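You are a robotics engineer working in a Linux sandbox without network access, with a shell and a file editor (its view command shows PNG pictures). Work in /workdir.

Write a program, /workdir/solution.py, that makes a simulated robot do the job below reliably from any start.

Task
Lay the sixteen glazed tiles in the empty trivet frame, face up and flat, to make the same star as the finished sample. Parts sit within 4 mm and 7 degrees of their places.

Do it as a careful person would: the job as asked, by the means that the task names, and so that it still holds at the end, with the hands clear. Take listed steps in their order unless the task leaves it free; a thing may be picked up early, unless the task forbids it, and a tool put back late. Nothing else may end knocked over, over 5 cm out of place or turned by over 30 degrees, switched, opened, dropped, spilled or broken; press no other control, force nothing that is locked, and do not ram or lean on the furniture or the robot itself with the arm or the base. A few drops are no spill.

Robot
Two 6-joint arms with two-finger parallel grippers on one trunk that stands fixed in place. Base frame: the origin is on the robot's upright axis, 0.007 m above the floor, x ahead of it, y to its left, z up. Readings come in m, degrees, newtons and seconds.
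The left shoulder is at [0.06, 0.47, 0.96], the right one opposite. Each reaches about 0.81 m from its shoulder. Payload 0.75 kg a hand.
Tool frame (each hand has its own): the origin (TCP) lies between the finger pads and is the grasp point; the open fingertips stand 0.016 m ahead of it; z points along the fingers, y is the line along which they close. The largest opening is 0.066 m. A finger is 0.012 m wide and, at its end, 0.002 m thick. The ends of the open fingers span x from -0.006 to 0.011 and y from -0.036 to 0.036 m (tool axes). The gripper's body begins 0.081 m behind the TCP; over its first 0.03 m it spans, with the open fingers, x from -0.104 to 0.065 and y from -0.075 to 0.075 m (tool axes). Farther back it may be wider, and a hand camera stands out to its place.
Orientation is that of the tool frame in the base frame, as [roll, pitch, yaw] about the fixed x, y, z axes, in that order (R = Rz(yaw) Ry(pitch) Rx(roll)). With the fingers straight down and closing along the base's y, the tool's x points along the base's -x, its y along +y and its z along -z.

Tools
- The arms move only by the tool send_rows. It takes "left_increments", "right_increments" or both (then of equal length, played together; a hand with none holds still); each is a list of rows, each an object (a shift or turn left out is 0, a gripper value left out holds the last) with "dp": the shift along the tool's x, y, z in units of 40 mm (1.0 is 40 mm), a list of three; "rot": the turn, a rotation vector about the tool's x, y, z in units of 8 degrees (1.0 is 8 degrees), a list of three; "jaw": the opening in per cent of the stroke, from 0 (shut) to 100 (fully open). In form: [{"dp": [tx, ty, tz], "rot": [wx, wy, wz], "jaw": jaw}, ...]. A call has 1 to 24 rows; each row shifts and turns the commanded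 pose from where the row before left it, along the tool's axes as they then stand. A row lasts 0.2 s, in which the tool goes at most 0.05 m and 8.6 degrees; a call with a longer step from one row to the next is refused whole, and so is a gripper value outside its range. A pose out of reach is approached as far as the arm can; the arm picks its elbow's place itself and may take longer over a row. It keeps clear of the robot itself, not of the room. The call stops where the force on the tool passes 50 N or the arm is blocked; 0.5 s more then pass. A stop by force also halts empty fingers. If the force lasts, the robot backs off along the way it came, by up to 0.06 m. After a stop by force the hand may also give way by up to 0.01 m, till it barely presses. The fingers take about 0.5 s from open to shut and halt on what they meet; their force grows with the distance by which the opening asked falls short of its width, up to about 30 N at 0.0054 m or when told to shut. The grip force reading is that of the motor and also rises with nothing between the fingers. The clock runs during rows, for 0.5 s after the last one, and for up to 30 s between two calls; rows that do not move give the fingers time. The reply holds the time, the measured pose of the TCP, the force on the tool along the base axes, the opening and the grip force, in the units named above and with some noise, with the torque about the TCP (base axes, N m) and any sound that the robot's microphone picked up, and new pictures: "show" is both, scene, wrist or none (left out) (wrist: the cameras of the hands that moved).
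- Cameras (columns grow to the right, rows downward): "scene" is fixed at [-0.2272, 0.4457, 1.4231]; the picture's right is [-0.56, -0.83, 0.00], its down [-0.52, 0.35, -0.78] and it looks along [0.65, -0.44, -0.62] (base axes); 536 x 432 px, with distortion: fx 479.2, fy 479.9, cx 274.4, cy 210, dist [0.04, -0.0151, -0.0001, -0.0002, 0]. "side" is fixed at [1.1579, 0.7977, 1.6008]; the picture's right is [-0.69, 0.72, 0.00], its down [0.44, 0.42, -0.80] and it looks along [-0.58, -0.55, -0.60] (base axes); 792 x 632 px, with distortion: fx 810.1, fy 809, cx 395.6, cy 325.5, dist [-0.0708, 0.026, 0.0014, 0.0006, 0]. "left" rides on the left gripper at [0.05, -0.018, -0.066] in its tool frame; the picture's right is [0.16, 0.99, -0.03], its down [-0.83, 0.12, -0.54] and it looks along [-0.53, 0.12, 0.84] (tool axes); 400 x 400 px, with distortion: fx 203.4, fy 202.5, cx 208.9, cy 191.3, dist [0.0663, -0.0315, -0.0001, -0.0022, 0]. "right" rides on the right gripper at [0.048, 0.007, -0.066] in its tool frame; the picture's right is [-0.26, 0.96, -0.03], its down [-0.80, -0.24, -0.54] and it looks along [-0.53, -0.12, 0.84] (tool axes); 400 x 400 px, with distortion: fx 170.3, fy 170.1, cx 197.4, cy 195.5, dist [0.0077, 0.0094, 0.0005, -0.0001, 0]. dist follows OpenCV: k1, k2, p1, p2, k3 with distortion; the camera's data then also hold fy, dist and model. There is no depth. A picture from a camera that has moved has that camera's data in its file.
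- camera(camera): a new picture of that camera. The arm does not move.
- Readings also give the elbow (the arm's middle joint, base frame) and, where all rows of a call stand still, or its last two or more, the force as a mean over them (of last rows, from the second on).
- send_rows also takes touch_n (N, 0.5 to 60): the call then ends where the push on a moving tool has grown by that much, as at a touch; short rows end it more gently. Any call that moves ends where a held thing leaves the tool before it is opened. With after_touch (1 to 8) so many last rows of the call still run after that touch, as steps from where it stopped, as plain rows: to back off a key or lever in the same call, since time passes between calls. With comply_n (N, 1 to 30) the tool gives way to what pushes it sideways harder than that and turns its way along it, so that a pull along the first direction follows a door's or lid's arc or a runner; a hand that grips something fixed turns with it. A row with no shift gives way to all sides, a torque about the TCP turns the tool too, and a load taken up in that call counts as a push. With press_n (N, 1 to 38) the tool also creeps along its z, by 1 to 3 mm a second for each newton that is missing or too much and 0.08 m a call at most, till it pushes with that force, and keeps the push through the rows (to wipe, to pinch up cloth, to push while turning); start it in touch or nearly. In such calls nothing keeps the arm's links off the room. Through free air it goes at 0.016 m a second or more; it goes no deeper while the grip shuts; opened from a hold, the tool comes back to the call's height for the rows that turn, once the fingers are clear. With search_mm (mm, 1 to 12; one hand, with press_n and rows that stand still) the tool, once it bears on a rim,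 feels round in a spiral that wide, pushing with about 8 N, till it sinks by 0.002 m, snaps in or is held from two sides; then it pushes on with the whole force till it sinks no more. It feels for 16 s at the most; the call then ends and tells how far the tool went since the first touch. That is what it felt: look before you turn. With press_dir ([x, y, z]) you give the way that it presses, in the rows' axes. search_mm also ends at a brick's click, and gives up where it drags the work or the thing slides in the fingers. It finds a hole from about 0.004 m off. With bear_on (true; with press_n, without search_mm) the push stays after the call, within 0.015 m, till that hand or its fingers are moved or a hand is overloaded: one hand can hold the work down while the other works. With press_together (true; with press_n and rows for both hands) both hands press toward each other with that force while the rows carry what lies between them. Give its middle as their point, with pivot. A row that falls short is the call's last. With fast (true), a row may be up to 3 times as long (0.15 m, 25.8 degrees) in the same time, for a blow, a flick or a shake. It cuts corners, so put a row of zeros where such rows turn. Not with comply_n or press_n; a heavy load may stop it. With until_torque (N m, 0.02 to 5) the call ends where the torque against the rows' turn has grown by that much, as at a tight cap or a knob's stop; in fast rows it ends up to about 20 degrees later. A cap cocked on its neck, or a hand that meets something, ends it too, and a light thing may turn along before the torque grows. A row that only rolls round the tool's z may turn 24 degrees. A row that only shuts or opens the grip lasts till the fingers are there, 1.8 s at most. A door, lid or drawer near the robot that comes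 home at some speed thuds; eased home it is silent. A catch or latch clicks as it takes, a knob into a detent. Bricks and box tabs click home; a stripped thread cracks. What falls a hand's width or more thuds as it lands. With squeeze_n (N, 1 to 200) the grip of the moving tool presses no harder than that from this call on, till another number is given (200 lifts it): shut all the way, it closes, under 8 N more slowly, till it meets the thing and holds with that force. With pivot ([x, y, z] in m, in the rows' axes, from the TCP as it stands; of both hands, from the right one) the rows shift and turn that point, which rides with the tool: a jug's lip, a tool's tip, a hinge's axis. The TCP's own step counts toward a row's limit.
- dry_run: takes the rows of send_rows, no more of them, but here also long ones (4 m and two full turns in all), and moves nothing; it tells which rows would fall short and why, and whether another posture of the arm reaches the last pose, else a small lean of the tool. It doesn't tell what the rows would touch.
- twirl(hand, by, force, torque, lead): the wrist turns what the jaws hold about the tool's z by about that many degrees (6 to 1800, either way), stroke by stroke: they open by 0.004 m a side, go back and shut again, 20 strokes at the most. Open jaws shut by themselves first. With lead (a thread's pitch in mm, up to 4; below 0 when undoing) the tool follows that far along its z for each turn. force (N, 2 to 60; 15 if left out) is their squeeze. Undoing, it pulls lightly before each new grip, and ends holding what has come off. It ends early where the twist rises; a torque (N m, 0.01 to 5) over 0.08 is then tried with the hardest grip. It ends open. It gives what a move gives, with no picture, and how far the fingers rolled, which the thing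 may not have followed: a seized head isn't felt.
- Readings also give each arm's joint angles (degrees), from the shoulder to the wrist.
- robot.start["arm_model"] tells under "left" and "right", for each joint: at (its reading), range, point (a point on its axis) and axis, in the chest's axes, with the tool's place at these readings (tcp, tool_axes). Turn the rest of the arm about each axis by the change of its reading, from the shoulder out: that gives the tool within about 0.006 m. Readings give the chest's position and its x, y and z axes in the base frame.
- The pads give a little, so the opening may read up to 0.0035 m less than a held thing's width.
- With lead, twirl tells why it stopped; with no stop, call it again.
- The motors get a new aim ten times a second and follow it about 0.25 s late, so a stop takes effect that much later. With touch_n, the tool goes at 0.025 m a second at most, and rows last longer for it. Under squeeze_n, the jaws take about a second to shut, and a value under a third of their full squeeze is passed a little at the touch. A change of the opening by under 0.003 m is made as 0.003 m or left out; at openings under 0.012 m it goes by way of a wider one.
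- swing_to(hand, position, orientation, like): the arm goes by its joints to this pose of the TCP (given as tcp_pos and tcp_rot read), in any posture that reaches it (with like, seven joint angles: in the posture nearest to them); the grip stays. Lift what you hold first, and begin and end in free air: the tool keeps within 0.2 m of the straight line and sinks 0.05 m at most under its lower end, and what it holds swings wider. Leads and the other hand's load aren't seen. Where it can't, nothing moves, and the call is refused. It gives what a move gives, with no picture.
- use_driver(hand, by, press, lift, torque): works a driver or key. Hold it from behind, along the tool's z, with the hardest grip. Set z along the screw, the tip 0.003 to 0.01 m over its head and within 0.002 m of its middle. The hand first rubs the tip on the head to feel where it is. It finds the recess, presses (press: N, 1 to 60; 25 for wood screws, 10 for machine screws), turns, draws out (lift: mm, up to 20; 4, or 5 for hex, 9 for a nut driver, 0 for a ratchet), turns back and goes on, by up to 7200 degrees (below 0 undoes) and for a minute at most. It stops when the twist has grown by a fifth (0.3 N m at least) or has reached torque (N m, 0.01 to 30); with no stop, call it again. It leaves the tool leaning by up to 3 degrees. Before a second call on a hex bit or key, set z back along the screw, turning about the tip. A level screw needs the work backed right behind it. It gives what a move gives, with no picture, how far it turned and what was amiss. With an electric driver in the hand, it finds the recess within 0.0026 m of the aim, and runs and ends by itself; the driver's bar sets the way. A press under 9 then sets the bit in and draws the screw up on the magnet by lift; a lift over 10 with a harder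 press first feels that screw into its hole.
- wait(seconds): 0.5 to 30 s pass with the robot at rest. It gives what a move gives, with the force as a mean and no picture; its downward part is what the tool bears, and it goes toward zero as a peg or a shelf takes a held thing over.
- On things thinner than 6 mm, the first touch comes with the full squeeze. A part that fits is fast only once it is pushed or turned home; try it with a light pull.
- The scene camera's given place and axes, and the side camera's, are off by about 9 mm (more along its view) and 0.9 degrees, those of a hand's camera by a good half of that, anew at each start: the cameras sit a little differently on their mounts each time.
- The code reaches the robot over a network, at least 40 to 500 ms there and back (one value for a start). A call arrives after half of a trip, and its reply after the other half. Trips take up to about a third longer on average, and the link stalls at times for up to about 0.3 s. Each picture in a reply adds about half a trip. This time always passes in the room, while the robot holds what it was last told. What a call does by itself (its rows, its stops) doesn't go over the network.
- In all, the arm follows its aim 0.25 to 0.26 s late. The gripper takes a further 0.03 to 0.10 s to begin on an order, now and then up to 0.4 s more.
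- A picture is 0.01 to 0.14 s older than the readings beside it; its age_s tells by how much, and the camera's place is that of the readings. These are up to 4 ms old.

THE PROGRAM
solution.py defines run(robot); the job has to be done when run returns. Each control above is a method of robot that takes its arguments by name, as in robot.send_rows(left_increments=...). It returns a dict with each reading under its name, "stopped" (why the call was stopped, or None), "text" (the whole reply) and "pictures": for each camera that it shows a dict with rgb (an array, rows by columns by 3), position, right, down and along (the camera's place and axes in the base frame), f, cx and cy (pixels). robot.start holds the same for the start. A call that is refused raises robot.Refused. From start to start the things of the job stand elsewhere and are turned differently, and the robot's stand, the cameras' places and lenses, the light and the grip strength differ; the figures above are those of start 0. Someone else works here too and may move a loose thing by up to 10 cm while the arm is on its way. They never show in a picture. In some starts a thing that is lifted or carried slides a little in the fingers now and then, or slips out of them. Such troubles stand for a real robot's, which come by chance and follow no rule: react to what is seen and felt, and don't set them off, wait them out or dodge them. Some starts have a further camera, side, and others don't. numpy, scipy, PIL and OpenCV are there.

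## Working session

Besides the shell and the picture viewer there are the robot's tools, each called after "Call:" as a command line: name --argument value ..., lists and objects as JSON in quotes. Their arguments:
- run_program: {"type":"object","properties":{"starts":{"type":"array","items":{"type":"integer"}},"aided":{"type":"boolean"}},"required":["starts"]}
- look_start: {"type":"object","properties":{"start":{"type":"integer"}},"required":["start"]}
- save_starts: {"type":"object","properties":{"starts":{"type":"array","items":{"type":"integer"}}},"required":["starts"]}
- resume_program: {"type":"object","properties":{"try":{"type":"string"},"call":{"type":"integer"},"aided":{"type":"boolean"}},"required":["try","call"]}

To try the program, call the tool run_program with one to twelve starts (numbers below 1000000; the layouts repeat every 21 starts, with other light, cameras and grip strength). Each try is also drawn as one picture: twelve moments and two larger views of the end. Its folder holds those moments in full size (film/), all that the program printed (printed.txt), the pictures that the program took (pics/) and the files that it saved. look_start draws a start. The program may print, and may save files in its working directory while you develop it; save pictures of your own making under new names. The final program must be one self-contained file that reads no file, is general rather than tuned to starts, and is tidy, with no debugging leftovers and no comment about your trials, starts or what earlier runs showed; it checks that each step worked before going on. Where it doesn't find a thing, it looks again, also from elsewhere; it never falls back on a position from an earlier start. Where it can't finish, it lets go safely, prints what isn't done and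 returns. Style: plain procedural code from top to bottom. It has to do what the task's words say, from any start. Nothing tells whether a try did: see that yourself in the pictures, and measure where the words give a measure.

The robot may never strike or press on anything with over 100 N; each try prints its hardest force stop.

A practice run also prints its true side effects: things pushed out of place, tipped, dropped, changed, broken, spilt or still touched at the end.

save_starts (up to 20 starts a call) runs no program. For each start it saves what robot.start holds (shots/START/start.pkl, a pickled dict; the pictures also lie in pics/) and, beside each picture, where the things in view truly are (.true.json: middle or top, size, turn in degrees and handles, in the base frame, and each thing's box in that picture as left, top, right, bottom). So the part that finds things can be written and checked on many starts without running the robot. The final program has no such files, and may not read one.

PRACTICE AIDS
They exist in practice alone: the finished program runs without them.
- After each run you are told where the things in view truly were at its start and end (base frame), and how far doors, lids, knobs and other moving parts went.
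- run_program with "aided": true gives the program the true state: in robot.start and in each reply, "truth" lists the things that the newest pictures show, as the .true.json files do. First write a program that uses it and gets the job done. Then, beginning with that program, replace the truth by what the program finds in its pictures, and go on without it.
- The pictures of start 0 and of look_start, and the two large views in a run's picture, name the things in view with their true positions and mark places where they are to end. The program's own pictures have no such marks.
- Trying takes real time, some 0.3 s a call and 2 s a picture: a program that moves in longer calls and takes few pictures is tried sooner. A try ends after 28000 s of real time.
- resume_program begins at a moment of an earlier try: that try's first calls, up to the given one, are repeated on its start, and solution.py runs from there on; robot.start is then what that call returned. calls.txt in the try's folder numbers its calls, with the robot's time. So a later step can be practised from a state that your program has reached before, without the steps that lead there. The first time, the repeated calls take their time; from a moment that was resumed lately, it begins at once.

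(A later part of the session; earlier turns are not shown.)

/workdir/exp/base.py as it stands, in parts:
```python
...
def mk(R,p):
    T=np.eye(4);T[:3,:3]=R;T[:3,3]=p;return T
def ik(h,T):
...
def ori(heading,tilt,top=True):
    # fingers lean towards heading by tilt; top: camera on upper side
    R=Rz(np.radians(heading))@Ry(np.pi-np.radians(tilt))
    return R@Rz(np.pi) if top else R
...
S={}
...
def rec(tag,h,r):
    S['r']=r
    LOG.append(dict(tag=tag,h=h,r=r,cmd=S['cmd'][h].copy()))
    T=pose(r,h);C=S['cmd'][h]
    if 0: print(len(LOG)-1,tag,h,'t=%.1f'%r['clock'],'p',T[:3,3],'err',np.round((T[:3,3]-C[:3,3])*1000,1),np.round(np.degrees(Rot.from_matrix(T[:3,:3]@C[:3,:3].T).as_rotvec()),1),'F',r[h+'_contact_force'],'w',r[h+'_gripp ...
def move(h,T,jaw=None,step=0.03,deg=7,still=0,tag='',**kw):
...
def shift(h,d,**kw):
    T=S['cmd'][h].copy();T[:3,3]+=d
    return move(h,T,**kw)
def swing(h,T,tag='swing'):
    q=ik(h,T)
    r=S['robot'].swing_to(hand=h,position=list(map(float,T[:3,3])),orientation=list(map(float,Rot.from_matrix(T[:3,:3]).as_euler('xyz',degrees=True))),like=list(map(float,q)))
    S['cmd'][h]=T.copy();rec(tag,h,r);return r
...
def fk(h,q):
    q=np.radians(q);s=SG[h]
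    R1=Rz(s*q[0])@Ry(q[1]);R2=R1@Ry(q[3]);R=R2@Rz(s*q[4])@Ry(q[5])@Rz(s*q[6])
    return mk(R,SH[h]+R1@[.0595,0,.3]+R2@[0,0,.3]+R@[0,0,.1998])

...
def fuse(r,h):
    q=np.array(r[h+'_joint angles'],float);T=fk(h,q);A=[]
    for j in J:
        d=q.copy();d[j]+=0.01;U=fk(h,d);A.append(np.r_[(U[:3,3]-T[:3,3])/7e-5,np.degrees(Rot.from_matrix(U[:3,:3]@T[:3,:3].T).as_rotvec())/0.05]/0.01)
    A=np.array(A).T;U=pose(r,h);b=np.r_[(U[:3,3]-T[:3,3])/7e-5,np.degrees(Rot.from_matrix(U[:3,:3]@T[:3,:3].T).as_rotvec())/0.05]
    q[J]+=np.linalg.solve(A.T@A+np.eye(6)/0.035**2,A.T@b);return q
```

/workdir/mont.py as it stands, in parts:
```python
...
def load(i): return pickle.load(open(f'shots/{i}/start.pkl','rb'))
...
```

```bash
cd /workdir; cat > t11.py <<'E'
import sys;sys.path.insert(0,'exp')
from base import *
np.set_printoptions(precision=2,suppress=True,linewidth=170,floatmode='fixed',sign=' ')
L=pickle.load(open('runs/006_start11/log.pkl','rb'))[3:]
def d(A,B): return np.r_[(A[:3,3]-B[:3,3])*1000,np.degrees(Rot.from_matrix(A[:3,:3]@B[:3,:3].T).as_rotvec())]
for i,e in enumerate(L):
    T=fk('left',fuse(e['r'],'left'))
    if e['tag'] in('lin2','lin8','exp','rest'): print(e['tag'].ljust(5),'%.1f'%e['r']['clock'],d(T,e['cmd']),np.array(e['r']['left_contact_force']),np.array(e['r']['left_wrist_torque']))
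    if e['tag'] in('s-0.03',): print(e['tag'],d(T,P),np.array(e['r']['left_contact_force']),np.array(e['r']['left_wrist_torque']))
    P=T
E
python3 t11.py; sed -n 5,8p runs/006_start11/calls.txt | cut -c1-400
```

```text
s-0.03 [ 2.25  0.62  1.50 -0.13 -0.14  0.04] [ 1.80 -4.10 -0.90] [ 0.08 -0.03 -0.01]
s-0.03 [-0.02  0.02 -0.01  0.00  0.01  0.01] [ 2.60 -3.70 -2.00] [ 0.01 -0.02  0.00]
s-0.03 [ 0.00  0.00  0.00  0.00  0.00  0.00] [ 2.40 -3.70 -1.00] [-0.02 -0.07  0.00]
s-0.03 [ 1.42  1.57 -1.20  0.11 -0.29  0.04] [ 4.40 -3.60 -1.50] [ 0.08  0.08  0.03]
s-0.03 [ 0.00  0.00  0.00  0.00  0.00  0.00] [ 3.40 -4.40 -1.20] [ 0.05  0.00  0.00]
s-0.03 [-0.32 -0.16 -0.18  0.02  0.09 -0.09] [-0.50 -0.10 -0.80] [-0.07 -0.08 -0.05]
s-0.03 [ 0.00  0.00  0.00  0.00  0.00  0.00] [-0.50 -0.40 -1.60] [-0.07 -0.11 -0.05]
s-0.03 [ 0.98  0.71  0.29  0.00 -0.04  0.02] [ 0.50 -2.50 -0.90] [-0.03 -0.06 -0.03]
s-0.03 [ 0.24  0.45 -0.12  0.02  0.10  0.00] [-0.60  0.40 -2.50] [-0.07 -0.12 -0.04]
s-0.03 [ 0.67  0.55  0.20  0.18 -0.25 -0.03] [ 2.20 -2.30 -1.40] [-0.03  0.04  0.03]
s-0.03 [ 0.04 -0.04  0.00  0.01  0.01  0.01] [ 1.00 -2.00 -1.10] [-0.03  0.02  0.05]
s-0.03 [-0.13  0.02 -0.29 -0.01  0.02 -0.01] [ 3.50 -4.50 -1.70] [ 0.02  0.10  0.03]
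s-0.03 [ 0.50  0.43 -0.00  0.01 -0.02  0.04] [ 2.50 -3.20 -0.80] [ 0.01  0.06 -0.01]
s-0.03 [ 0.59  0.67  0.09  0.01 -0.00  0.09] [ 2.90 -4.20 -1.40] [ 0.00  0.04  0.04]
s-0.03 [ 0.00  0.00  0.00  0.00  0.00  0.00] [ 3.00 -3.50 -1.70] [ 0.05  0.01  0.00]
s-0.03 [ 0.60  0.51 -0.18  0.06 -0.02 -0.09] [ 2.50 -4.00 -1.90] [ 0.01 -0.04  0.00]
s-0.03 [ 0.00  0.00  0.00  0.00  0.00  0.00] [ 2.00 -2.70 -1.50] [ 0.03  0.05  0.00]
s-0.03 [ 0.31  0.37 -1.32 -0.09 -0.20 -0.10] [ 4.10 -5.70 -1.20] [ 0.05  0.08  0.04]
s-0.03 [ 0.00  0.00  0.00  0.00  0.00  0.00] [ 4.40 -5.60 -1.40] [ 0.07  0.09  0.04]
s-0.03 [ 0.23  0.11  0.81 -0.05 -0.05  0.01] [ 4.50 -5.30 -1.50] [ 0.05  0.10  0.00]
s-0.03 [ 0.00  0.00  0.00  0.00  0.00  0.00] [ 3.20 -5.30 -1.70] [ 0.02  0.09  0.01]
s-0.03 [ 0.00  0.00  0.00  0.00  0.00  0.00] [ 4.10 -5.20 -1.70] [ 0.07  0.09  0.06]
lin2  100.3 [-4.28  3.00 -9.11  0.86  0.38 -0.41] [-4.10  4.60  0.40] [-0.07 -0.08 -0.04]
rest  101.7 [-4.30  3.00 -9.12  0.85  0.40 -0.40] [-2.80  3.60  1.20] [-0.10 -0.10 -0.05]
lin2  104.7 [-3.56  3.87 -8.03  0.70  0.64 -0.35] [-3.50  3.20  0.80] [-0.08 -0.07 -0.04]
rest  106.0 [-3.33  3.74 -8.23  0.71  0.68 -0.24] [-2.90  3.90  0.60] [-0.08 -0.10  0.00]
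lin2  108.9 [-4.08  1.77 -8.43  1.03  0.54 -0.48] [-2.90  4.40  0.90] [-0.05 -0.13 -0.01]
lin2  111.8 [ -5.00   3.32 -10.79   0.74   0.41  -0.24] [-3.30  4.60  0.30] [-0.06 -0.10 -0.07]
lin2  114.9 [ -2.08   2.37 -10.61   1.11   0.58  -0.31] [-3.30  3.70  0.70] [-0.09 -0.10 -0.04]
lin2  117.8 [ -3.19   3.20 -10.78   0.85   0.43  -0.40] [-3.20  4.40  1.70] [-0.07 -0.11 -0.04]
lin8  121.9 [-2.22  4.61 -8.50  0.84  0.42 -0.03] [-3.40  4.60  0.10] [-0.06 -0.10 -0.05]
rest  123.3 [-2.79  3.79 -8.80  0.69  0.69  0.03] [-3.20  3.90 -0.10] [-0.07 -0.06 -0.05]
lin8  127.8 [-0.90  3.61 -9.31  0.84  0.60  0.05] [-2.80  3.10  0.40] [-0.09 -0.08 -0.03]
rest  129.1 [-1.29  3.39 -9.41  0.77  0.70  0.09] [-3.30  3.40  0.20] [-0.08 -0.09 -0.04]
lin8  133.4 [-1.71  5.32 -9.22  0.97  0.44 -0.05] [-3.90  3.80  0.70] [-0.07 -0.12 -0.04]
lin8  137.7 [-1.32  4.95 -8.10  0.78  0.66  0.07] [-4.60  4.60 -0.10] [-0.07 -0.09 -0.03]
lin8  142.0 [-2.76  4.89 -8.51  0.88  0.49 -0.32] [-3.10  3.80 -0.20] [-0.10 -0.12 -0.03]
lin8  146.3 [-3.18  5.11 -8.92  0.93  0.46 -0.03] [-2.00  3.80  0.30] [-0.07 -0.10 -0.03]
exp   151.7 [-0.69  4.81 -8.20  0.78  0.45 -0.18] [-3.80  4.30 -0.20] [-0.10 -0.08 -0.04]
rest  153.1 [-0.59  4.79 -8.33  0.78  0.45 -0.17] [-3.40  3.90  0.20] [-0.12 -0.09 -0.02]
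exp   158.8 [-0.75  4.63 -9.59  1.11  0.52 -0.21] [-1.10  1.10  1.20] [ 0.02 -0.02 -0.03]
rest  160.1 [-0.75  4.63 -9.59  1.11  0.52 -0.21] [-0.70  0.90  0.90] [ 0.02  0.01 -0.04]
exp   165.7 [-2.00  4.59 -8.60  0.80  0.38 -0.04] [-1.30  0.70  1.80] [-0.04 -0.04 -0.01]
exp   171.2 [-0.80  4.98 -8.00  0.86  0.44  0.09] [ 0.70 -0.30  0.40] [ 0.02  0.06  0.02]
exp   176.7 [-1.51  4.52 -8.50  0.85  0.76 -0.14] [-1.10  1.50  1.60] [ 0.00  0.01  0.00]
exp   182.0 [-0.87  5.40 -9.21  0.85  0.81  0.20] [-3.40  3.80  0.60] [-0.06 -0.07 -0.06]
5 9.4 s send_rows
6 10.6 s send_rows
7 11.8 s send_rows
8 13.0 s send_rows
```

```bash
cd /workdir; cat > exp/e4.py <<'E'
def main(robot):
    h='left'
    move('right',mk(ori(0,0,False),[0.33,-0.35,1.03]),tag='park')
    swing(h,mk(ori(-25,28),[0.48,0.03,0.92]))
    move(h,mk(ori(-25,28),[0.49,0.02,0.86]),still=2)
    q=ik(h,S['cmd'][h])
    half=np.array([.18,.95,0,.5,.15,.28,.2]);one=np.array([1,1,0,-1,1,1,1])
    move(h,fk(h,q+one*3),step=.005);move(h,fk(h,q+one*(3-half)),step=.005)
    T=S['cmd'][h].copy()
    for i in range(8): move(h,T,still=8,tag='zero')
    for i in range(5): rec('wait',h,robot.wait(seconds=2))
    for i in range(5):
        shift(h,[0,0,0.002],still=8,tag='up');shift(h,[0,0,-0.002],still=8,tag='down')
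    for i in range(12): shift(h,[0.00014,-0.00014,0],still=8,tag='rad')
    for i in range(5): swing(h,T);rec('wait',h,robot.wait(seconds=2))
    for i in range(4):
        shift(h,[0,0,0.002],still=8,tag='upT',touch_n=30);shift(h,[0,0,-0.002],still=8,tag='downT',touch_n=30)
E
cat exp/base.py exp/e4.py > solution.py
cat > t11.py <<'E'
import sys;sys.path.insert(0,'exp')
from base import *
np.set_printoptions(precision=2,suppress=True,linewidth=170,floatmode='fixed',sign=' ')
L=pickle.load(open(sys.argv[1]+'/log.pkl','rb'))[5:]
def d(A,B): return np.r_[(A[:3,3]-B[:3,3])*1000,np.degrees(Rot.from_matrix(A[:3,:3]@B[:3,:3].T).as_rotvec())]
for i,e in enumerate(L):
    T=fk('left',fuse(e['r'],'left'))
    if e['tag']!='swing': print(e['tag'].ljust(5),d(T,e['cmd']),np.array(e['r'].get('left_mean force',[0])),np.array(e['r']['left_wrist_torque']))
E
```

```text
(no output)
```

Call:
run_program --starts '[11]' --aided true

```text
start 11: the program ran to its end; ended at 140 s after 58 calls; force stops 0; side effects: none; picture: runs/007_start11/film.png
truly, at the start (base frame, m): empty trivet frame middle [0.545, 0.024, 0.763], turned -51.0 degrees; green square tile middle [0.669, 0.303, 0.761], turned -20.0 degrees; red square tile middle [0.508, 0.287, 0.761], turned 124.0 degrees; green square tile middle [0.413, 0.218, 0.761], turned -38.0 degrees; yellow square tile middle [0.613, 0.285, 0.761], turned -31.0 degrees; green square tile middle [0.674, -0.128, 0.761], turned -88.0 degrees; red square tile middle [0.503, -0.216, 0.761], turned 126.0 degrees; green square tile middle [0.435, -0.21, 0.761], turned 106.0 degrees; yellow square tile middle [0.602, -0.123, 0.761], turned 167.0 degrees; blue diamond tile middle [0.523, 0.217, 0.761], turned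 -39.0 degrees; white diamond tile middle [0.58, -0.253, 0.761], turned -82.0 degrees; blue diamond tile middle [0.668, 0.204, 0.761], turned -97.0 degrees; white diamond tile middle [0.529, -0.124, 0.761], turned 178.0 degrees; blue diamond tile middle [0.432, 0.314, 0.761], turned 74.0 degrees; white diamond tile middle [0.598, 0.218, 0.761], turned -145.0 degrees; blue diamond tile middle [0.661, -0.217, 0.761], turned 0.0 degrees
truly, at the end (base frame, m): empty trivet frame middle [0.545, 0.024, 0.763], turned -51.0 degrees; green square tile middle [0.669, 0.303, 0.761], turned -20.0 degrees; red square tile middle [0.508, 0.287, 0.761], turned 124.0 degrees; green square tile middle [0.413, 0.218, 0.761], turned -38.0 degrees; yellow square tile middle [0.613, 0.285, 0.761], turned -31.0 degrees; green square tile middle [0.674, -0.128, 0.761], turned -88.0 degrees; red square tile middle [0.503, -0.216, 0.761], turned 126.0 degrees; green square tile middle [0.435, -0.21, 0.761], turned 106.0 degrees; yellow square tile middle [0.602, -0.123, 0.761], turned 167.0 degrees; blue diamond tile middle [0.523, 0.217, 0.761], turned -39.0 degrees; white diamond tile middle [0.58, -0.253, 0.761], turned -82.0 degrees; blue diamond tile middle [0.668, 0.204, 0.761], turned -97.0 degrees; white diamond tile middle [0.529, -0.124, 0.761], turned 178.0 degrees; blue diamond tile middle [0.432, 0.314, 0.761], turned 74.0 degrees; white diamond tile middle [0.598, 0.218, 0.761], turned -145.0 degrees; blue diamond tile middle [0.661, -0.217, 0.761], turned 0.0 degrees
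```

```bash
cd /workdir; python3 t11.py runs/007_start11
```

```text
      [ -3.87   2.54 -16.52   1.47   1.27   0.01] [ 0] [ 0.02  0.07  0.04]
zero  [ -3.87   2.64 -16.53   1.50   1.27   0.01] [ 2.67 -3.70 -0.49] [ 0.02  0.05  0.07]
zero  [ -3.87   2.64 -16.53   1.50   1.27   0.01] [ 2.75 -3.74 -0.30] [ 0.02  0.04  0.05]
zero  [ -3.87   2.64 -16.53   1.50   1.27   0.01] [ 2.57 -3.64 -0.46] [ 0.02  0.10  0.05]
zero  [ -3.87   2.64 -16.53   1.50   1.27   0.01] [ 2.57 -3.64 -0.16] [ 0.02  0.04  0.03]
zero  [ -3.87   2.64 -16.53   1.50   1.27   0.01] [ 2.74 -3.67 -0.41] [ 0.02  0.04  0.03]
zero  [ -3.87   2.64 -16.53   1.50   1.27   0.01] [ 2.74 -3.48 -0.38] [ 0.01  0.06  0.02]
zero  [ -3.87   2.64 -16.53   1.50   1.27   0.01] [ 2.64 -3.45 -0.35] [ 0.03  0.07  0.06]
zero  [ -3.87   2.64 -16.53   1.50   1.27   0.01] [ 2.47 -3.64 -0.30] [ 0.02  0.06  0.05]
wait  [ -3.87   2.64 -16.53   1.50   1.27   0.01] [ 2.71 -3.67 -0.30] [ 0.00  0.05  0.07]
wait  [ -3.87   2.64 -16.53   1.50   1.27   0.01] [ 2.71 -3.56 -0.30] [ 0.03  0.05  0.05]
wait  [ -3.87   2.63 -16.53   1.51   1.26  -0.02] [ 2.60 -3.45 -0.41] [ 0.03  0.07  0.02]
wait  [ -3.87   2.63 -16.53   1.51   1.26  -0.02] [ 2.60 -3.63 -0.60] [ 0.00  0.10  0.04]
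wait  [ -3.87   2.63 -16.53   1.51   1.26  -0.02] [ 2.76 -3.48 -0.53] [ 0.02  0.06  0.05]
up    [ -3.87   2.63 -18.53   1.51   1.26  -0.02] [ 2.58 -3.46 -0.67] [-0.02  0.04 -0.02]
down  [ -4.37   3.44 -19.82   1.52   1.20  -0.09] [ 3.01 -4.11 -0.64] [ 0.07  0.10  0.06]
up    [ -4.37   3.44 -21.82   1.52   1.20  -0.09] [ 1.34 -1.83 -1.34] [-0.07 -0.03  0.01]
down  [ -4.37   3.44 -19.82   1.52   1.20  -0.09] [ 1.61 -2.37 -0.73] [ 0.04  0.07  0.03]
up    [ -4.37   3.44 -21.82   1.52   1.20  -0.09] [ 1.23 -1.64 -1.29] [-0.11 -0.03  0.00]
down  [ -3.96   3.75 -19.82   1.52   1.19  -0.05] [ 0.50 -0.73 -1.09] [-0.04  0.03  0.03]
up    [ -3.95   3.84 -21.83   1.52   1.20  -0.05] [ 1.04 -2.06 -1.45] [-0.05  0.00 -0.02]
down  [ -3.95   3.84 -19.83   1.52   1.20  -0.05] [ 2.49 -3.25 -1.12] [ 0.05  0.01  0.00]
up    [ -3.95   3.84 -21.83   1.52   1.20  -0.05] [ 2.57 -3.16 -1.06] [-0.03 -0.01  0.02]
down  [ -3.95   3.84 -19.83   1.52   1.20  -0.05] [ 2.77 -3.36 -0.80] [ 0.01  0.03  0.04]
rad   [ -4.10   3.89 -19.82   1.52   1.19  -0.05] [ 2.71 -3.60 -0.54] [ 0.06  0.08  0.03]
rad   [ -4.24   4.03 -19.82   1.52   1.19  -0.05] [ 2.74 -3.58 -0.67] [ 0.05  0.09  0.02]
rad   [ -4.38   4.17 -19.82   1.52   1.19  -0.05] [ 0.37 -0.46 -0.84] [-0.01  0.03  0.02]
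rad   [ -4.52   4.31 -19.82   1.52   1.19  -0.05] [ 0.57 -0.80 -0.95] [-0.03  0.04  0.02]
rad   [ -4.66   4.45 -19.82   1.52   1.19  -0.05] [ 0.62 -0.45 -0.74] [-0.01  0.02  0.03]
rad   [ -4.80   4.59 -19.82   1.52   1.19  -0.05] [-0.60  0.90 -0.94] [-0.05 -0.01  0.01]
rad   [ -4.94   4.73 -19.82   1.52   1.19  -0.05] [-0.56  0.95 -0.80] [-0.06  0.00  0.03]
rad   [ -5.08   4.87 -19.73   1.51   1.19  -0.05] [-0.54  0.61 -0.79] [-0.06  0.02  0.04]
rad   [ -4.44   3.84 -18.21   1.27   1.02  -0.06] [-1.67  2.29 -0.73] [-0.08 -0.05 -0.01]
rad   [ -4.58   3.98 -18.21   1.27   1.02  -0.06] [ 0.40 -0.63 -0.59] [-0.04  0.02  0.00]
rad   [ -4.72   4.12 -18.21   1.27   1.02  -0.06] [ 0.77 -0.57 -0.52] [-0.01  0.02  0.03]
rad   [ -4.86   4.26 -18.21   1.27   1.02  -0.06] [ 0.72 -0.78 -0.57] [-0.04  0.00 -0.02]
wait  [ -3.28   2.68 -18.41   1.29   1.06  -0.05] [ 2.71 -3.59 -0.49] [ 0.06  0.07  0.00]
wait  [ -3.27   2.77 -18.42   1.30   1.06  -0.04] [ 2.65 -3.61 -0.45] [ 0.07  0.10  0.06]
wait  [ -3.27   2.77 -18.42   1.30   1.06  -0.04] [ 2.56 -3.56 -0.40] [ 0.04  0.04  0.00]
wait  [ -3.27   2.77 -18.42   1.30   1.06  -0.04] [ 2.71 -3.72 -0.37] [ 0.08  0.09  0.04]
wait  [ -3.27   2.77 -18.42   1.30   1.06  -0.04] [ 2.88 -3.47 -0.58] [ 0.07  0.09  0.04]
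upT   [ -3.36   2.86 -20.52   1.34   1.07  -0.04] [ 2.94 -4.05 -0.67] [-0.01  0.04  0.00]
downT [ -3.49   3.17 -18.92   1.39   1.10  -0.06] [ 1.85 -2.59 -0.56] [ 0.00  0.03  0.03]
upT   [ -3.78   3.46 -21.42   1.44   1.14  -0.07] [ 3.38 -4.55 -0.97] [ 0.03  0.02  0.00]
downT [ -3.78   3.76 -19.92   1.42   1.17   0.02] [ 3.05 -3.80 -0.63] [ 0.07  0.07  0.02]
upT   [ -3.78   3.76 -21.92   1.42   1.17   0.02] [ 3.34 -4.27 -1.08] [ 0.02  0.07  0.04]
downT [ -3.80   3.78 -19.90   1.45   1.18   0.03] [ 2.51 -3.39 -0.76] [ 0.08  0.04  0.02]
upT   [ -3.78   3.76 -21.92   1.42   1.17   0.02] [ 3.25 -4.15 -1.40] [-0.04  0.00  0.01]
downT [ -3.80   3.78 -19.90   1.45   1.18   0.03] [ 2.67 -3.47 -0.90] [ 0.06  0.07  0.03]
```

```bash
cd /workdir && ls && ls exp runs && cat exp/base.py && cat geo.py && cat mo.py
```

```text
Ts7.pkl
X.pkl
exp
geo.py
kin.pkl
mo.py
mont.py
pics
runs
shots
solution.py
start0
t1.py
t10.py
t11.py
t2.py
t3.py
t4.py
t5.py
t6.py
t7.py
t8.py
t9.py
v
vis.py
exp:
base.py
e1.py
e2.py
e3.py
e4.py

runs:
003_start7
004_start7
005_start11
005_start5
005_start7
006_start11
007_start11
import pickle, time
import numpy as np, cv2
from scipy.spatial.transform import Rotation as Rot
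np.set_printoptions(precision=4,suppress=True,linewidth=170)
SH={'left':np.array([0.06,0.47,0.96]),'right':np.array([0.06,-0.47,0.96])}
SG={'left':-1,'right':1}
def Rz(a): return Rot.from_rotvec([0,0,a]).as_matrix()
def Ry(a): return Rot.from_rotvec([0,a,0]).as_matrix()
def mk(R,p):
    T=np.eye(4);T[:3,:3]=R;T[:3,3]=p;return T
def ik(h,T):
    W=T[:3,3]-0.1998*T[:3,2]-SH[h]
    a1=np.arctan2(W[1],W[0]);r=np.hypot(W[0],W[1]);d=np.linalg.norm(W)
    L1=np.hypot(.0595,.3);L2=.3;g=np.arctan2(.0595,.3)
    if d>L1+L2: return None
    q2=np.arctan2(r,W[2])-np.arccos((L1*L1+d*d-L2*L2)/(2*L1*d))-g
    q4=np.pi-np.arccos((L1*L1+L2*L2-d*d)/(2*L1*L2))+g
    M=(Rz(a1)@Ry(q2+q4)).T@T[:3,:3]
    a5,q6,a7=Rot.from_matrix(M).as_euler('ZYZ')
    s=SG[h]
    return np.degrees([s*a1,q2,0,q4,s*a5,q6,s*a7])
def ori(heading,tilt,top=True):
    # fingers lean towards heading by tilt; top: camera on upper side
    R=Rz(np.radians(heading))@Ry(np.pi-np.radians(tilt))
    return R@Rz(np.pi) if top else R
LOG=[]
S={}
def pose(r,h): return mk(Rot.from_euler('xyz',r[h+'_tcp_rot'],degrees=True).as_matrix(),r[h+'_tcp_pos'])
def init(robot):
    S['robot']=robot;S['r']=robot.start
    S['cmd']={h:pose(robot.start,h) for h in SH}
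    LOG.append(dict(tag='start',r=robot.start))
def rec(tag,h,r):
    S['r']=r
    LOG.append(dict(tag=tag,h=h,r=r,cmd=S['cmd'][h].copy()))
    T=pose(r,h);C=S['cmd'][h]
    if 0: print(len(LOG)-1,tag,h,'t=%.1f'%r['clock'],'p',T[:3,3],'err',np.round((T[:3,3]-C[:3,3])*1000,1),np.round(np.degrees(Rot.from_matrix(T[:3,:3]@C[:3,:3].T).as_rotvec()),1),'F',r[h+'_contact_force'],'w',r[h+'_gripper_width'],r[h+'_gripper_force'],'q',r[h+'_joint angles'],r['stopped'] or '')
def move(h,T,jaw=None,step=0.03,deg=7,still=0,tag='',**kw):
    C=S['cmd'][h]
    rv=Rot.from_matrix(C[:3,:3].T@T[:3,:3]).as_rotvec()
    n=int(max(1,np.ceil(np.linalg.norm(T[:3,3]-C[:3,3])/step),np.ceil(np.degrees(np.linalg.norm(rv))/deg)))
    rows=[]
    for i in range(n):
        R=C[:3,:3]@Rot.from_rotvec(rv*i/n).as_matrix()
        row={'dp':list(map(float,R.T@(T[:3,3]-C[:3,3])/n/0.04)),'rot':list(map(float,np.degrees(rv)/n/8))}
        if jaw is not None: row['jaw']=jaw
        rows.append(row)
    rows+=[{'dp':[0,0,0]}]*still
    while rows:
        k=dict(kw)
        if len(rows)>24: k.pop('show',None)
        r=S['robot'].send_rows(**{h+'_increments':rows[:24]},**k);rows=rows[24:]
        if r['stopped']: break
    S['cmd'][h]=T.copy()
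    rec(tag,h,r);return r
def shift(h,d,**kw):
    T=S['cmd'][h].copy();T[:3,3]+=d
    return move(h,T,**kw)
def swing(h,T,tag='swing'):
    q=ik(h,T)
    r=S['robot'].swing_to(hand=h,position=list(map(float,T[:3,3])),orientation=list(map(float,Rot.from_matrix(T[:3,:3]).as_euler('xyz',degrees=True))),like=list(map(float,q)))
    S['cmd'][h]=T.copy();rec(tag,h,r);return r
def snap(c,h,tag='snap'):
    r=S['robot'].camera(camera=c)
    if h+'_tcp_pos' in r: rec(tag,h,r)
    else: print('camera keys',list(r)); LOG.append(dict(tag=tag,h=h,r={**S['r'],**r},cmd=S['cmd'][h].copy()))
    return r
def run(robot):
    init(robot)
    try: main(robot)
    finally: pickle.dump(LOG,open('log.pkl','wb'))
def fk(h,q):
    q=np.radians(q);s=SG[h]
    R1=Rz(s*q[0])@Ry(q[1]);R2=R1@Ry(q[3]);R=R2@Rz(s*q[4])@Ry(q[5])@Rz(s*q[6])
    return mk(R,SH[h]+R1@[.0595,0,.3]+R2@[0,0,.3]+R@[0,0,.1998])

J=[0,1,3,4,5,6]
def fuse(r,h):
    q=np.array(r[h+'_joint angles'],float);T=fk(h,q);A=[]
    for j in J:
        d=q.copy();d[j]+=0.01;U=fk(h,d);A.append(np.r_[(U[:3,3]-T[:3,3])/7e-5,np.degrees(Rot.from_matrix(U[:3,:3]@T[:3,:3].T).as_rotvec())/0.05]/0.01)
    A=np.array(A).T;U=pose(r,h);b=np.r_[(U[:3,3]-T[:3,3])/7e-5,np.degrees(Rot.from_matrix(U[:3,:3]@T[:3,:3].T).as_rotvec())/0.05]
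    q[J]+=np.linalg.solve(A.T@A+np.eye(6)/0.035**2,A.T@b);return q
import pickle,numpy as np,cv2
from scipy.spatial.transform import Rotation as Rot
from scipy.optimize import least_squares
from scipy import ndimage as ndi
from mo import *
np.set_printoptions(precision=4,suppress=True,linewidth=170)
def mk(R,p):
    T=np.eye(4);T[:3,:3]=R;T[:3,3]=p;return T
def Rz(a): return Rot.from_rotvec([0,0,a]).as_matrix()
def ex(v): return mk(Rot.from_rotvec(v[3:6]).as_matrix(),v[:3])
def lg(T): return np.r_[T[:3,3],Rot.from_matrix(T[:3,:3]).as_rotvec()]
inv=np.linalg.inv
def tr(T,P): return P@T[:3,:3].T+T[:3,3]
def camT(p):
    R=np.array([p['right'],p['down'],p['along']]).T
    u,_,v=np.linalg.svd(R)
    return mk(u@v,p['position'])
def pose(r,h): return mk(Rot.from_euler('xyz',r[h+'_tcp_rot'],degrees=True).as_matrix(),r[h+'_tcp_pos'])
def proj(p,P):
    z=np.maximum(P[...,2],1e-3);x=P[...,0]/z;y=P[...,1]/z
    k1,k2,p1,p2,k3=p['dist'];r2=np.minimum(x*x+y*y,2.6)
    k=1+k1*r2+k2*r2*r2+k3*r2**3
    return np.stack([p['cx']+p['f']*(x*k+2*p1*x*y+p2*(r2+2*x*x)),p['cy']+p['fy']*(y*k+p1*(r2+2*y*y)+2*p2*x*y)],-1)
def rays(p,uv):
    K=np.array([[p['f'],0,p['cx']],[0,p['fy'],p['cy']],[0,0,1]])
    n=cv2.undistortPointsIter(np.array(uv,float).reshape(-1,1,2),K,np.array(p['dist']),None,None,(3,30,1e-9)).reshape(-1,2)
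    return np.c_[n,np.ones(len(n))]
def samp(im,uv): return cv2.remap(im,uv[...,0].astype('f4'),uv[...,1].astype('f4'),cv2.INTER_CUBIC,borderMode=cv2.BORDER_REPLICATE)
def edge(im,uv,n,rng):
    t=np.arange(-rng-1,rng+1.01,0.25)
    pr=samp(im,uv[:,None]+t[None,:,None]*n[:,None])
    g=np.linalg.norm(pr[:,4:]-pr[:,:-4],axis=2);t=t[2:-2]
    k=np.clip(g.argmax(1),2,len(t)-3);i=np.arange(len(k))
    a,b,c=g[i,k-2],g[i,k],g[i,k+2]
    off=t[k]+0.5*np.clip(0.5*(a-c)/np.minimum(a-2*b+c,-1e-6),-1,1)
    return off,b*(b>=a)*(b>=c)
def ring(r,z,a0=0,n=8):
    a=np.radians(a0)+np.arange(n)*2*np.pi/n
    return np.c_[r*np.cos(a),r*np.sin(a),z+0*a]
def polypts(V,m=8,lo=0.12):
    t=np.linspace(lo,1-lo,m);D=np.roll(V,-1,0)-V
    return (V[:,None]+t[None,:,None]*D[:,None]).reshape(-1,3),np.repeat(D/np.linalg.norm(D,axis=1)[:,None],m,0)
def normals(p,T,P,D):
    uv=proj(p,tr(T,P));d=proj(p,tr(T,P+1e-4*D))-uv;d/=np.linalg.norm(d,axis=1)[:,None]+1e-12
    return uv,np.c_[-d[:,1],d[:,0]]
def draw(im,uv,col,k=1,closed=True):
    cv2.polylines(im,[np.clip(np.round(((uv+0.5)*k-0.5)*16),-1e6,1e6).astype('i4')],closed,col,1,cv2.LINE_AA,4)
import pickle,numpy as np,cv2,sys
def montage(ims,cols,fn,scale=1):
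    ims=[cv2.resize(i,None,fx=scale,fy=scale,interpolation=cv2.INTER_CUBIC) if scale!=1 else i for i in ims]
    while len(ims)%cols: ims.append(ims[0]*0)
    cv2.imwrite(fn,np.vstack([np.hstack(ims[k:k+cols]) for k in range(0,len(ims),cols)])[...,::-1])
def lab(im,t):
    im=np.ascontiguousarray(im).copy();cv2.putText(im,str(t),(3,im.shape[0]-6),0,0.5,(255,255,0),1);return im
```

```bash
cd /workdir && cat vis.py && cat t6.py && cat t8.py
```

```text
from geo import *
R_OUT=0.125;k_=R_OUT/0.1315
R_MARK=0.10362*k_;R_IN=0.08086*k_;R_TIP=0.10566*k_
def star2(r1,r2,z): 
    V=np.zeros((16,3));V[0::2]=ring(r1,z);V[1::2]=ring(r2,z,22.5);return V
def find_marks(rgb):
    b=cv2.GaussianBlur(rgb.min(2).astype('f4'),(0,0),0.7);out=[]
    for r in (34,27,21,16,12,9,7,5,4):
        y,x=np.mgrid[-r-1:r+2,-r-1:r+2];d=np.hypot(x,y)
        rim=cv2.dilate(b,(abs(d-r)<0.6).astype('u1'));mid=cv2.GaussianBlur(b,(0,0),r/4.5)
        sc=(mid-rim)/(mid+20)
        for v,u in zip(*np.nonzero((sc>0.17)&(mid>70)&(mid==cv2.dilate(mid,np.ones((5,5)))))):
            if min(u,v,b.shape[1]-1-u,b.shape[0]-1-v)<=r: continue
            w=np.clip((b[v-r-1:v+r+2,u-r-1:u+r+2]-rim[v,u])/(mid[v,u]-rim[v,u])-0.1,0,0.7)*(d<r)
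            out.append((u+(w*x).sum()/w.sum(),v+(w*y).sum()/w.sum(),np.sqrt(w.sum()/0.7/np.pi),sc[v,u]))
    keep=[]
    for m in sorted(out,key=lambda m:-m[3]):
        if all(np.hypot(m[0]-k[0],m[1]-k[1])>k[2]+2 for k in keep): keep.append(m)
    return np.array(keep[:60]).reshape(-1,4)
def find_rings(p,least=5):
    M=find_marks(p['rgb'])
    if len(M)<least: return [],M
    n=rays(p,M[:,:2])[:,:2];O=ring(R_MARK,0);D=np.linalg.norm(M[:,None,:2]-M[None,:,:2],axis=2);H=[]
    for j in range(len(M)):
        nb=[k for k in np.argsort(D[j])[1:] if 0.5<M[k,2]/M[j,2]<2 and 4<D[j,k]/M[j,2]<26][:8]
        for a in nb:
            for c in nb:
                if a==c: continue
                _,rs,ts=cv2.solveP3P(O[:3],np.ascontiguousarray(n[[a,j,c]]),np.eye(3),None,cv2.SOLVEPNP_AP3P)
                for r,t in zip(rs,ts):
                    if not np.isfinite(r).all(): continue
                    T=mk(cv2.Rodrigues(r)[0],t.ravel())
                    if T[:3,2]@T[:3,3]>0: continue
                    e=np.linalg.norm(proj(p,tr(T,O))[:,None]-M[None,:,:2],axis=2)/(0.1*min(D[j,a],D[j,c]))
                    H.append((np.clip(1-e.min(1)**2,0,1).sum(),T,e.min(1)<1,e.argmin(1)))
    out=[];used=set()
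    for sc,T,ok,j in sorted(H,key=lambda h:-h[0]):
        if ok.sum()<least or used&set(j[ok]): continue
        r=least_squares(lambda v:(proj(p,tr(T@ex(v),O[ok]))-M[j[ok],:2]).ravel(),np.zeros(6),loss='soft_l1',f_scale=0.3)
        if np.median(abs(r.fun))>0.4: continue
        used|=set(j[ok]);out.append((T@ex(r.x),ok.sum(),np.sqrt((r.fun**2).mean())))
    return out,M
def finger_mask(p,X,w):
    m=np.zeros((400,400),'u1')
    for s in (1,-1):
        V=[]
        for t in np.linspace(0,0.06,7):
            V+=[[x,s*(w/2+y),.016-t] for x in (.0091+.2*t,-.0007-.358*t) for y in (.098*t,.002+.436*t)]
        cv2.fillConvexPoly(m,cv2.convexHull(np.clip(proj(p,tr(inv(X),np.array(V))),-3000,3000).astype('i4')),1)
    return cv2.dilate(m,np.ones((7,7)))>0
def refine_frame(p,T,fm,M):
    a=[polypts(star2(R_IN,R_TIP,-0.00085)),polypts(star2(R_IN,R_TIP,-0.00945)),polypts(ring(R_OUT,-0.00085),14)]
    Pm,D=np.vstack([x[0] for x in a]),np.vstack([x[1] for x in a]);O=ring(R_MARK,0)
    for rng in (2,1):
        uv,n=normals(p,T,Pm,D)
        ok=(uv>5).all(1)&(uv<394).all(1);u=np.clip(uv,0,399).astype(int);ok&=~fm[u[:,1],u[:,0]]
        C=inv(T)[:3,3];N=np.c_[-D[:,1],D[:,0],0*D[:,0]]
        vis=((C-Pm)*N).sum(1)/C[2]
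        ok[:128]&=(vis[:128]<0)|(vis[:128]*0.009/C[2]*p['f']>4);ok[128:256]&=vis[128:256]*0.009/C[2]*p['f']>3;ok[256:]&=vis[256:]>0
        off,s=edge(p['rgb'].astype('f4'),uv,n,rng);ok&=s>8;q=uv+off[:,None]*n
        e=np.linalg.norm(proj(p,tr(T,O))[:,None]-M[None,:,:2],axis=2);k=e.min(1)<rng;j=e.argmin(1)[k]
        r=least_squares(lambda v:np.r_[((proj(p,tr(T@ex(v),Pm[ok]))-q[ok])*n[ok]).sum(1),3*(proj(p,tr(T@ex(v),O[k]))-M[j,:2]).ravel()],np.zeros(6),loss='cauchy',f_scale=0.5)
        T=T@ex(r.x)
    return T
from geo import *
# finger silhouette model
def fmodel(g,w):
    xa,xb,th,sb,sc,sy,si,zb,gap=g
    P=[];D=[];lab_=[]
    for s in (1,-1):
        y=w/2+gap
        A=np.array([xa,y,.016]);B=np.array([xb,y,.016+zb]);C=A+[0,th,0]
        segs=[(C+np.array([sc,sy,-1])*.04,C,24),(A,B,8),(B,B+np.array([-sb,si,-1])*.05,24)]
        for a,b,m in segs:
            t=np.linspace(.15 if m==8 else .06,.85 if m==8 else .94,m)
            P.append((a+t[:,None]*(b-a))*[1,s,1]);D.append(np.tile((b-a)/np.linalg.norm(b-a)*[1,s,1]*s,(m,1)))
    return np.vstack(P),np.vstack(D)
g=np.array([.0085,-.003,.001,.3,.3,.2,0,0,0])
cams=[]
for i in range(21):
    s=pickle.load(open(f'shots/{i}/start.pkl','rb'))
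    for h in ['left','right']:
        p=s['pictures'][h];X=inv(pose(s,h))@camT(p);pics=[(p,s[h+'_gripper_width'])]
        if i in (5,7,11):
            L=pickle.load(open(f'runs/005_start{i}/log.pkl','rb'))
            pics+=[(e['r']['pictures'][h],e['r'][h+'_gripper_width']) for e in L if e['tag']=='view' and e['h']==h][5:9]
        cams.append(dict(X0=X,pics=pics,n=(i,h)))
def coarse(c,g):
    p,w=c['pics'][0];im=cv2.GaussianBlur(np.clip(p['rgb'].max(2).astype('f4'),50,130),(0,0),1.2)
    P,D=fmodel(g,w);Ti=inv(c['X0']);uv,n=normals(p,Ti,P,D);best=np.zeros(3)
    for st in [.002,.0005]:
        G=best+np.stack(np.meshgrid(*[np.arange(-6,7)*st]*3),-1).reshape(-1,3)
        uv=proj(p,tr(Ti,P[None]-G[:,None]))
        sc=(samp(im,uv+n*2.5)-samp(im,uv-n*2.5)).mean(1);best=G[abs(sc).argmax()]
    return np.r_[best,0,0,0],sc[abs(sc).argmax()]
for it in range(2):
  for c in cams: c['v'],c['sc']=coarse(c,g)
  for rng in [8,5,3,2] if it==0 else [3,2,1.5]:
    for c in cams:
        c['obs']=[]
        for p,w in c['pics']:
            P,D=fmodel(g,w);X=mk(Rot.from_rotvec(c['v'][3:]).as_matrix()@c['X0'][:3,:3],c['X0'][:3,3]+c['v'][:3])
            uv,n=normals(p,inv(X),P,D);off,s=edge(p['rgb'].astype('f4'),uv,n,rng)
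            ok=(s>15)&(uv>3).all(1)&(uv<396).all(1);c['obs'].append((ok,uv+off[:,None]*n,n))
    def res(g,v,c):
        X=mk(Rot.from_rotvec(v[3:]).as_matrix()@c['X0'][:3,:3],c['X0'][:3,3]+v[:3]);o=[]
        for (p,w),(ok,q,n) in zip(c['pics'],c['obs']): o.append(((proj(p,tr(inv(X),fmodel(g,w)[0][ok]))-q[ok])*n[ok]).sum(1))
        return np.concatenate(o)
    for k in range(5):
        N=9+6*len(cams);H=np.zeros((N,N));b=np.zeros(N);al=[]
        for j,c in enumerate(cams):
            x=np.r_[g,c['v']];r=res(g,c['v'],c);al.append(r);c['m']=np.median(abs(r))
            J=np.array([(res((x+e)[:9],(x+e)[9:],c)-r)/1e-6 for e in np.eye(15)*1e-6]).T
            w=1/(0.5**2)/(1+(r/(rng/4))**2);ix=np.r_[:9,9+6*j:15+6*j]
            H[np.ix_(ix,ix)]+=J.T@(J*w[:,None]);b[ix]-=J.T@(w*r)
            pr=1/np.r_[[.003]*3,[.005]*3]**2;H[ix[9:],ix[9:]]+=pr;b[ix[9:]]-=pr*c['v']
        d=np.linalg.solve(H,b);g=g+d[:9]
        for j,c in enumerate(cams): c['v']=c['v']+d[9+6*j:15+6*j]
    print(g*1000,np.median(abs(np.concatenate(al))))
print(np.sqrt(np.diag(inv(H)))[:9]*1000)
V=np.array([c['v'] for c in cams]);print(V.mean(0)*1000,V.std(0)*1000,abs(V).max(0)*1000)
print([(c['n'],round(c['m'],2),int(c['sc'])) for c in cams if c['m']>0.15 or len(c['pics'])>1])
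ims=[]
for c in cams:
    if len(c['pics'])>1:
      for p,w in c['pics'][2::2]:
        v=c['v'];X=mk(Rot.from_rotvec(v[3:]).as_matrix()@c['X0'][:3,:3],c['X0'][:3,3]+v[:3])
        im=p['rgb'].copy()
        for u in proj(p,tr(inv(X),fmodel(g,w)[0])): cv2.circle(im,tuple(np.round(u).astype(int)),0,(0,255,255))
        ims.append(im)
montage(ims[:8],4,'v/z.png')
pickle.dump({c['n']:mk(Rot.from_rotvec(c['v'][3:]).as_matrix()@c['X0'][:3,:3],c['X0'][:3,3]+c['v'][:3]) for c in cams},open('X.pkl','wb'))
import sys;sys.path.insert(0,'exp')
from base import ik,fk,SH,SG,Ry
from geo import *
np.set_printoptions(precision=2,suppress=True,linewidth=170)
D=pickle.load(open('kin.pkl','rb'));J=[0,1,3,4,5,6]
def torque(h,q):
    q=np.radians(q);s=SG[h]
    R0=Rz(s*q[0]);R1=R0@Ry(q[1]);R2=R1@Ry(q[3]);R3=R2@Rz(s*q[4]);R4=R3@Ry(q[5]);R=R4@Rz(s*q[6])
    E=R1@[.0595,0,.3];W=E+R2@[0,0,.3]
    ms=[(0.8,R1@[.01,0,.22],1),(0.32,E+R2@[0,0,.1],2),(0.42,E+R2@[0,0,.25],2),(0.12,W+R4@[0,0,.047],4),(0.6,W+R@[-.024,0,.105],5)]
    ax=[s*R0[:,2],R0[:,1],R0[:,1],s*R2[:,2],R3[:,1],s*R[:,2]];pt=[0*E,0*E,E,W,W,W]
    return np.array([sum(np.cross(c-pt[j],[0,0,-9.81*m])@ax[j] for m,c,k in ms if k>=j) for j in range(6)])
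for key,d in D.items():
    h=key[1];Q=np.array([ik(h,a) for a,_,_ in d]);TQ=np.array([torque(h,q) for q in Q]);F=d[0][2]
    print(key,len(d),TQ.min(0),TQ.max(0))
    for name,sc,sb,sw in [('off',1e-4,1e-4,1e-4),('off+c',3,1e-4,1e-4),('off+b',1e-4,1,1e-4),('off+c+b',3,1,1e-4),('+base',3,1,1)]:
        sig=np.r_[[3]*6,np.array([1,.1,.2,1,1,1])*sc,[sb]*6,[1]*3,[.3]*3,[.5+3*sw]*3,sw,sw,.4,.3]
        def res(x):
            o=[]
            for q,t,(a,true,_) in zip(Q,TQ,d):
                q=q.copy();q[J]+=x[:6]+x[6:12]*t+x[12:18]*np.tanh(t/0.03)
                T=fk(h,q)@ex(np.r_[x[18:21]/1000,np.radians(x[21:24])])
                M=inv(F)@true;M[:3,3]+=(M@[.05,0,-.066,1])[:3]*x[30]/100
                e=lg(inv(F@ex(np.r_[x[24:27]/1000,np.radians(x[27:30])])@M)@T)
                o.append(np.r_[e[:3]*1000/0.3,np.degrees(e[3:])/0.08])
            return np.r_[np.concatenate(o),x/sig]
        r=least_squares(res,np.zeros(31),x_scale=sig,max_nfev=5)
        r=least_squares(res,r.x,loss='soft_l1',x_scale=sig,max_nfev=12)
        e=r.fun[:-31].reshape(-1,6)*np.r_[[.3]*3,[.08]*3]
        print('  ',name.ljust(8),1.48*np.median(abs(e),0),*( ['o',r.x[:6],'c',r.x[7:12],'b',r.x[15:18],r.x[30:]] if 'c' in name else []))
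```

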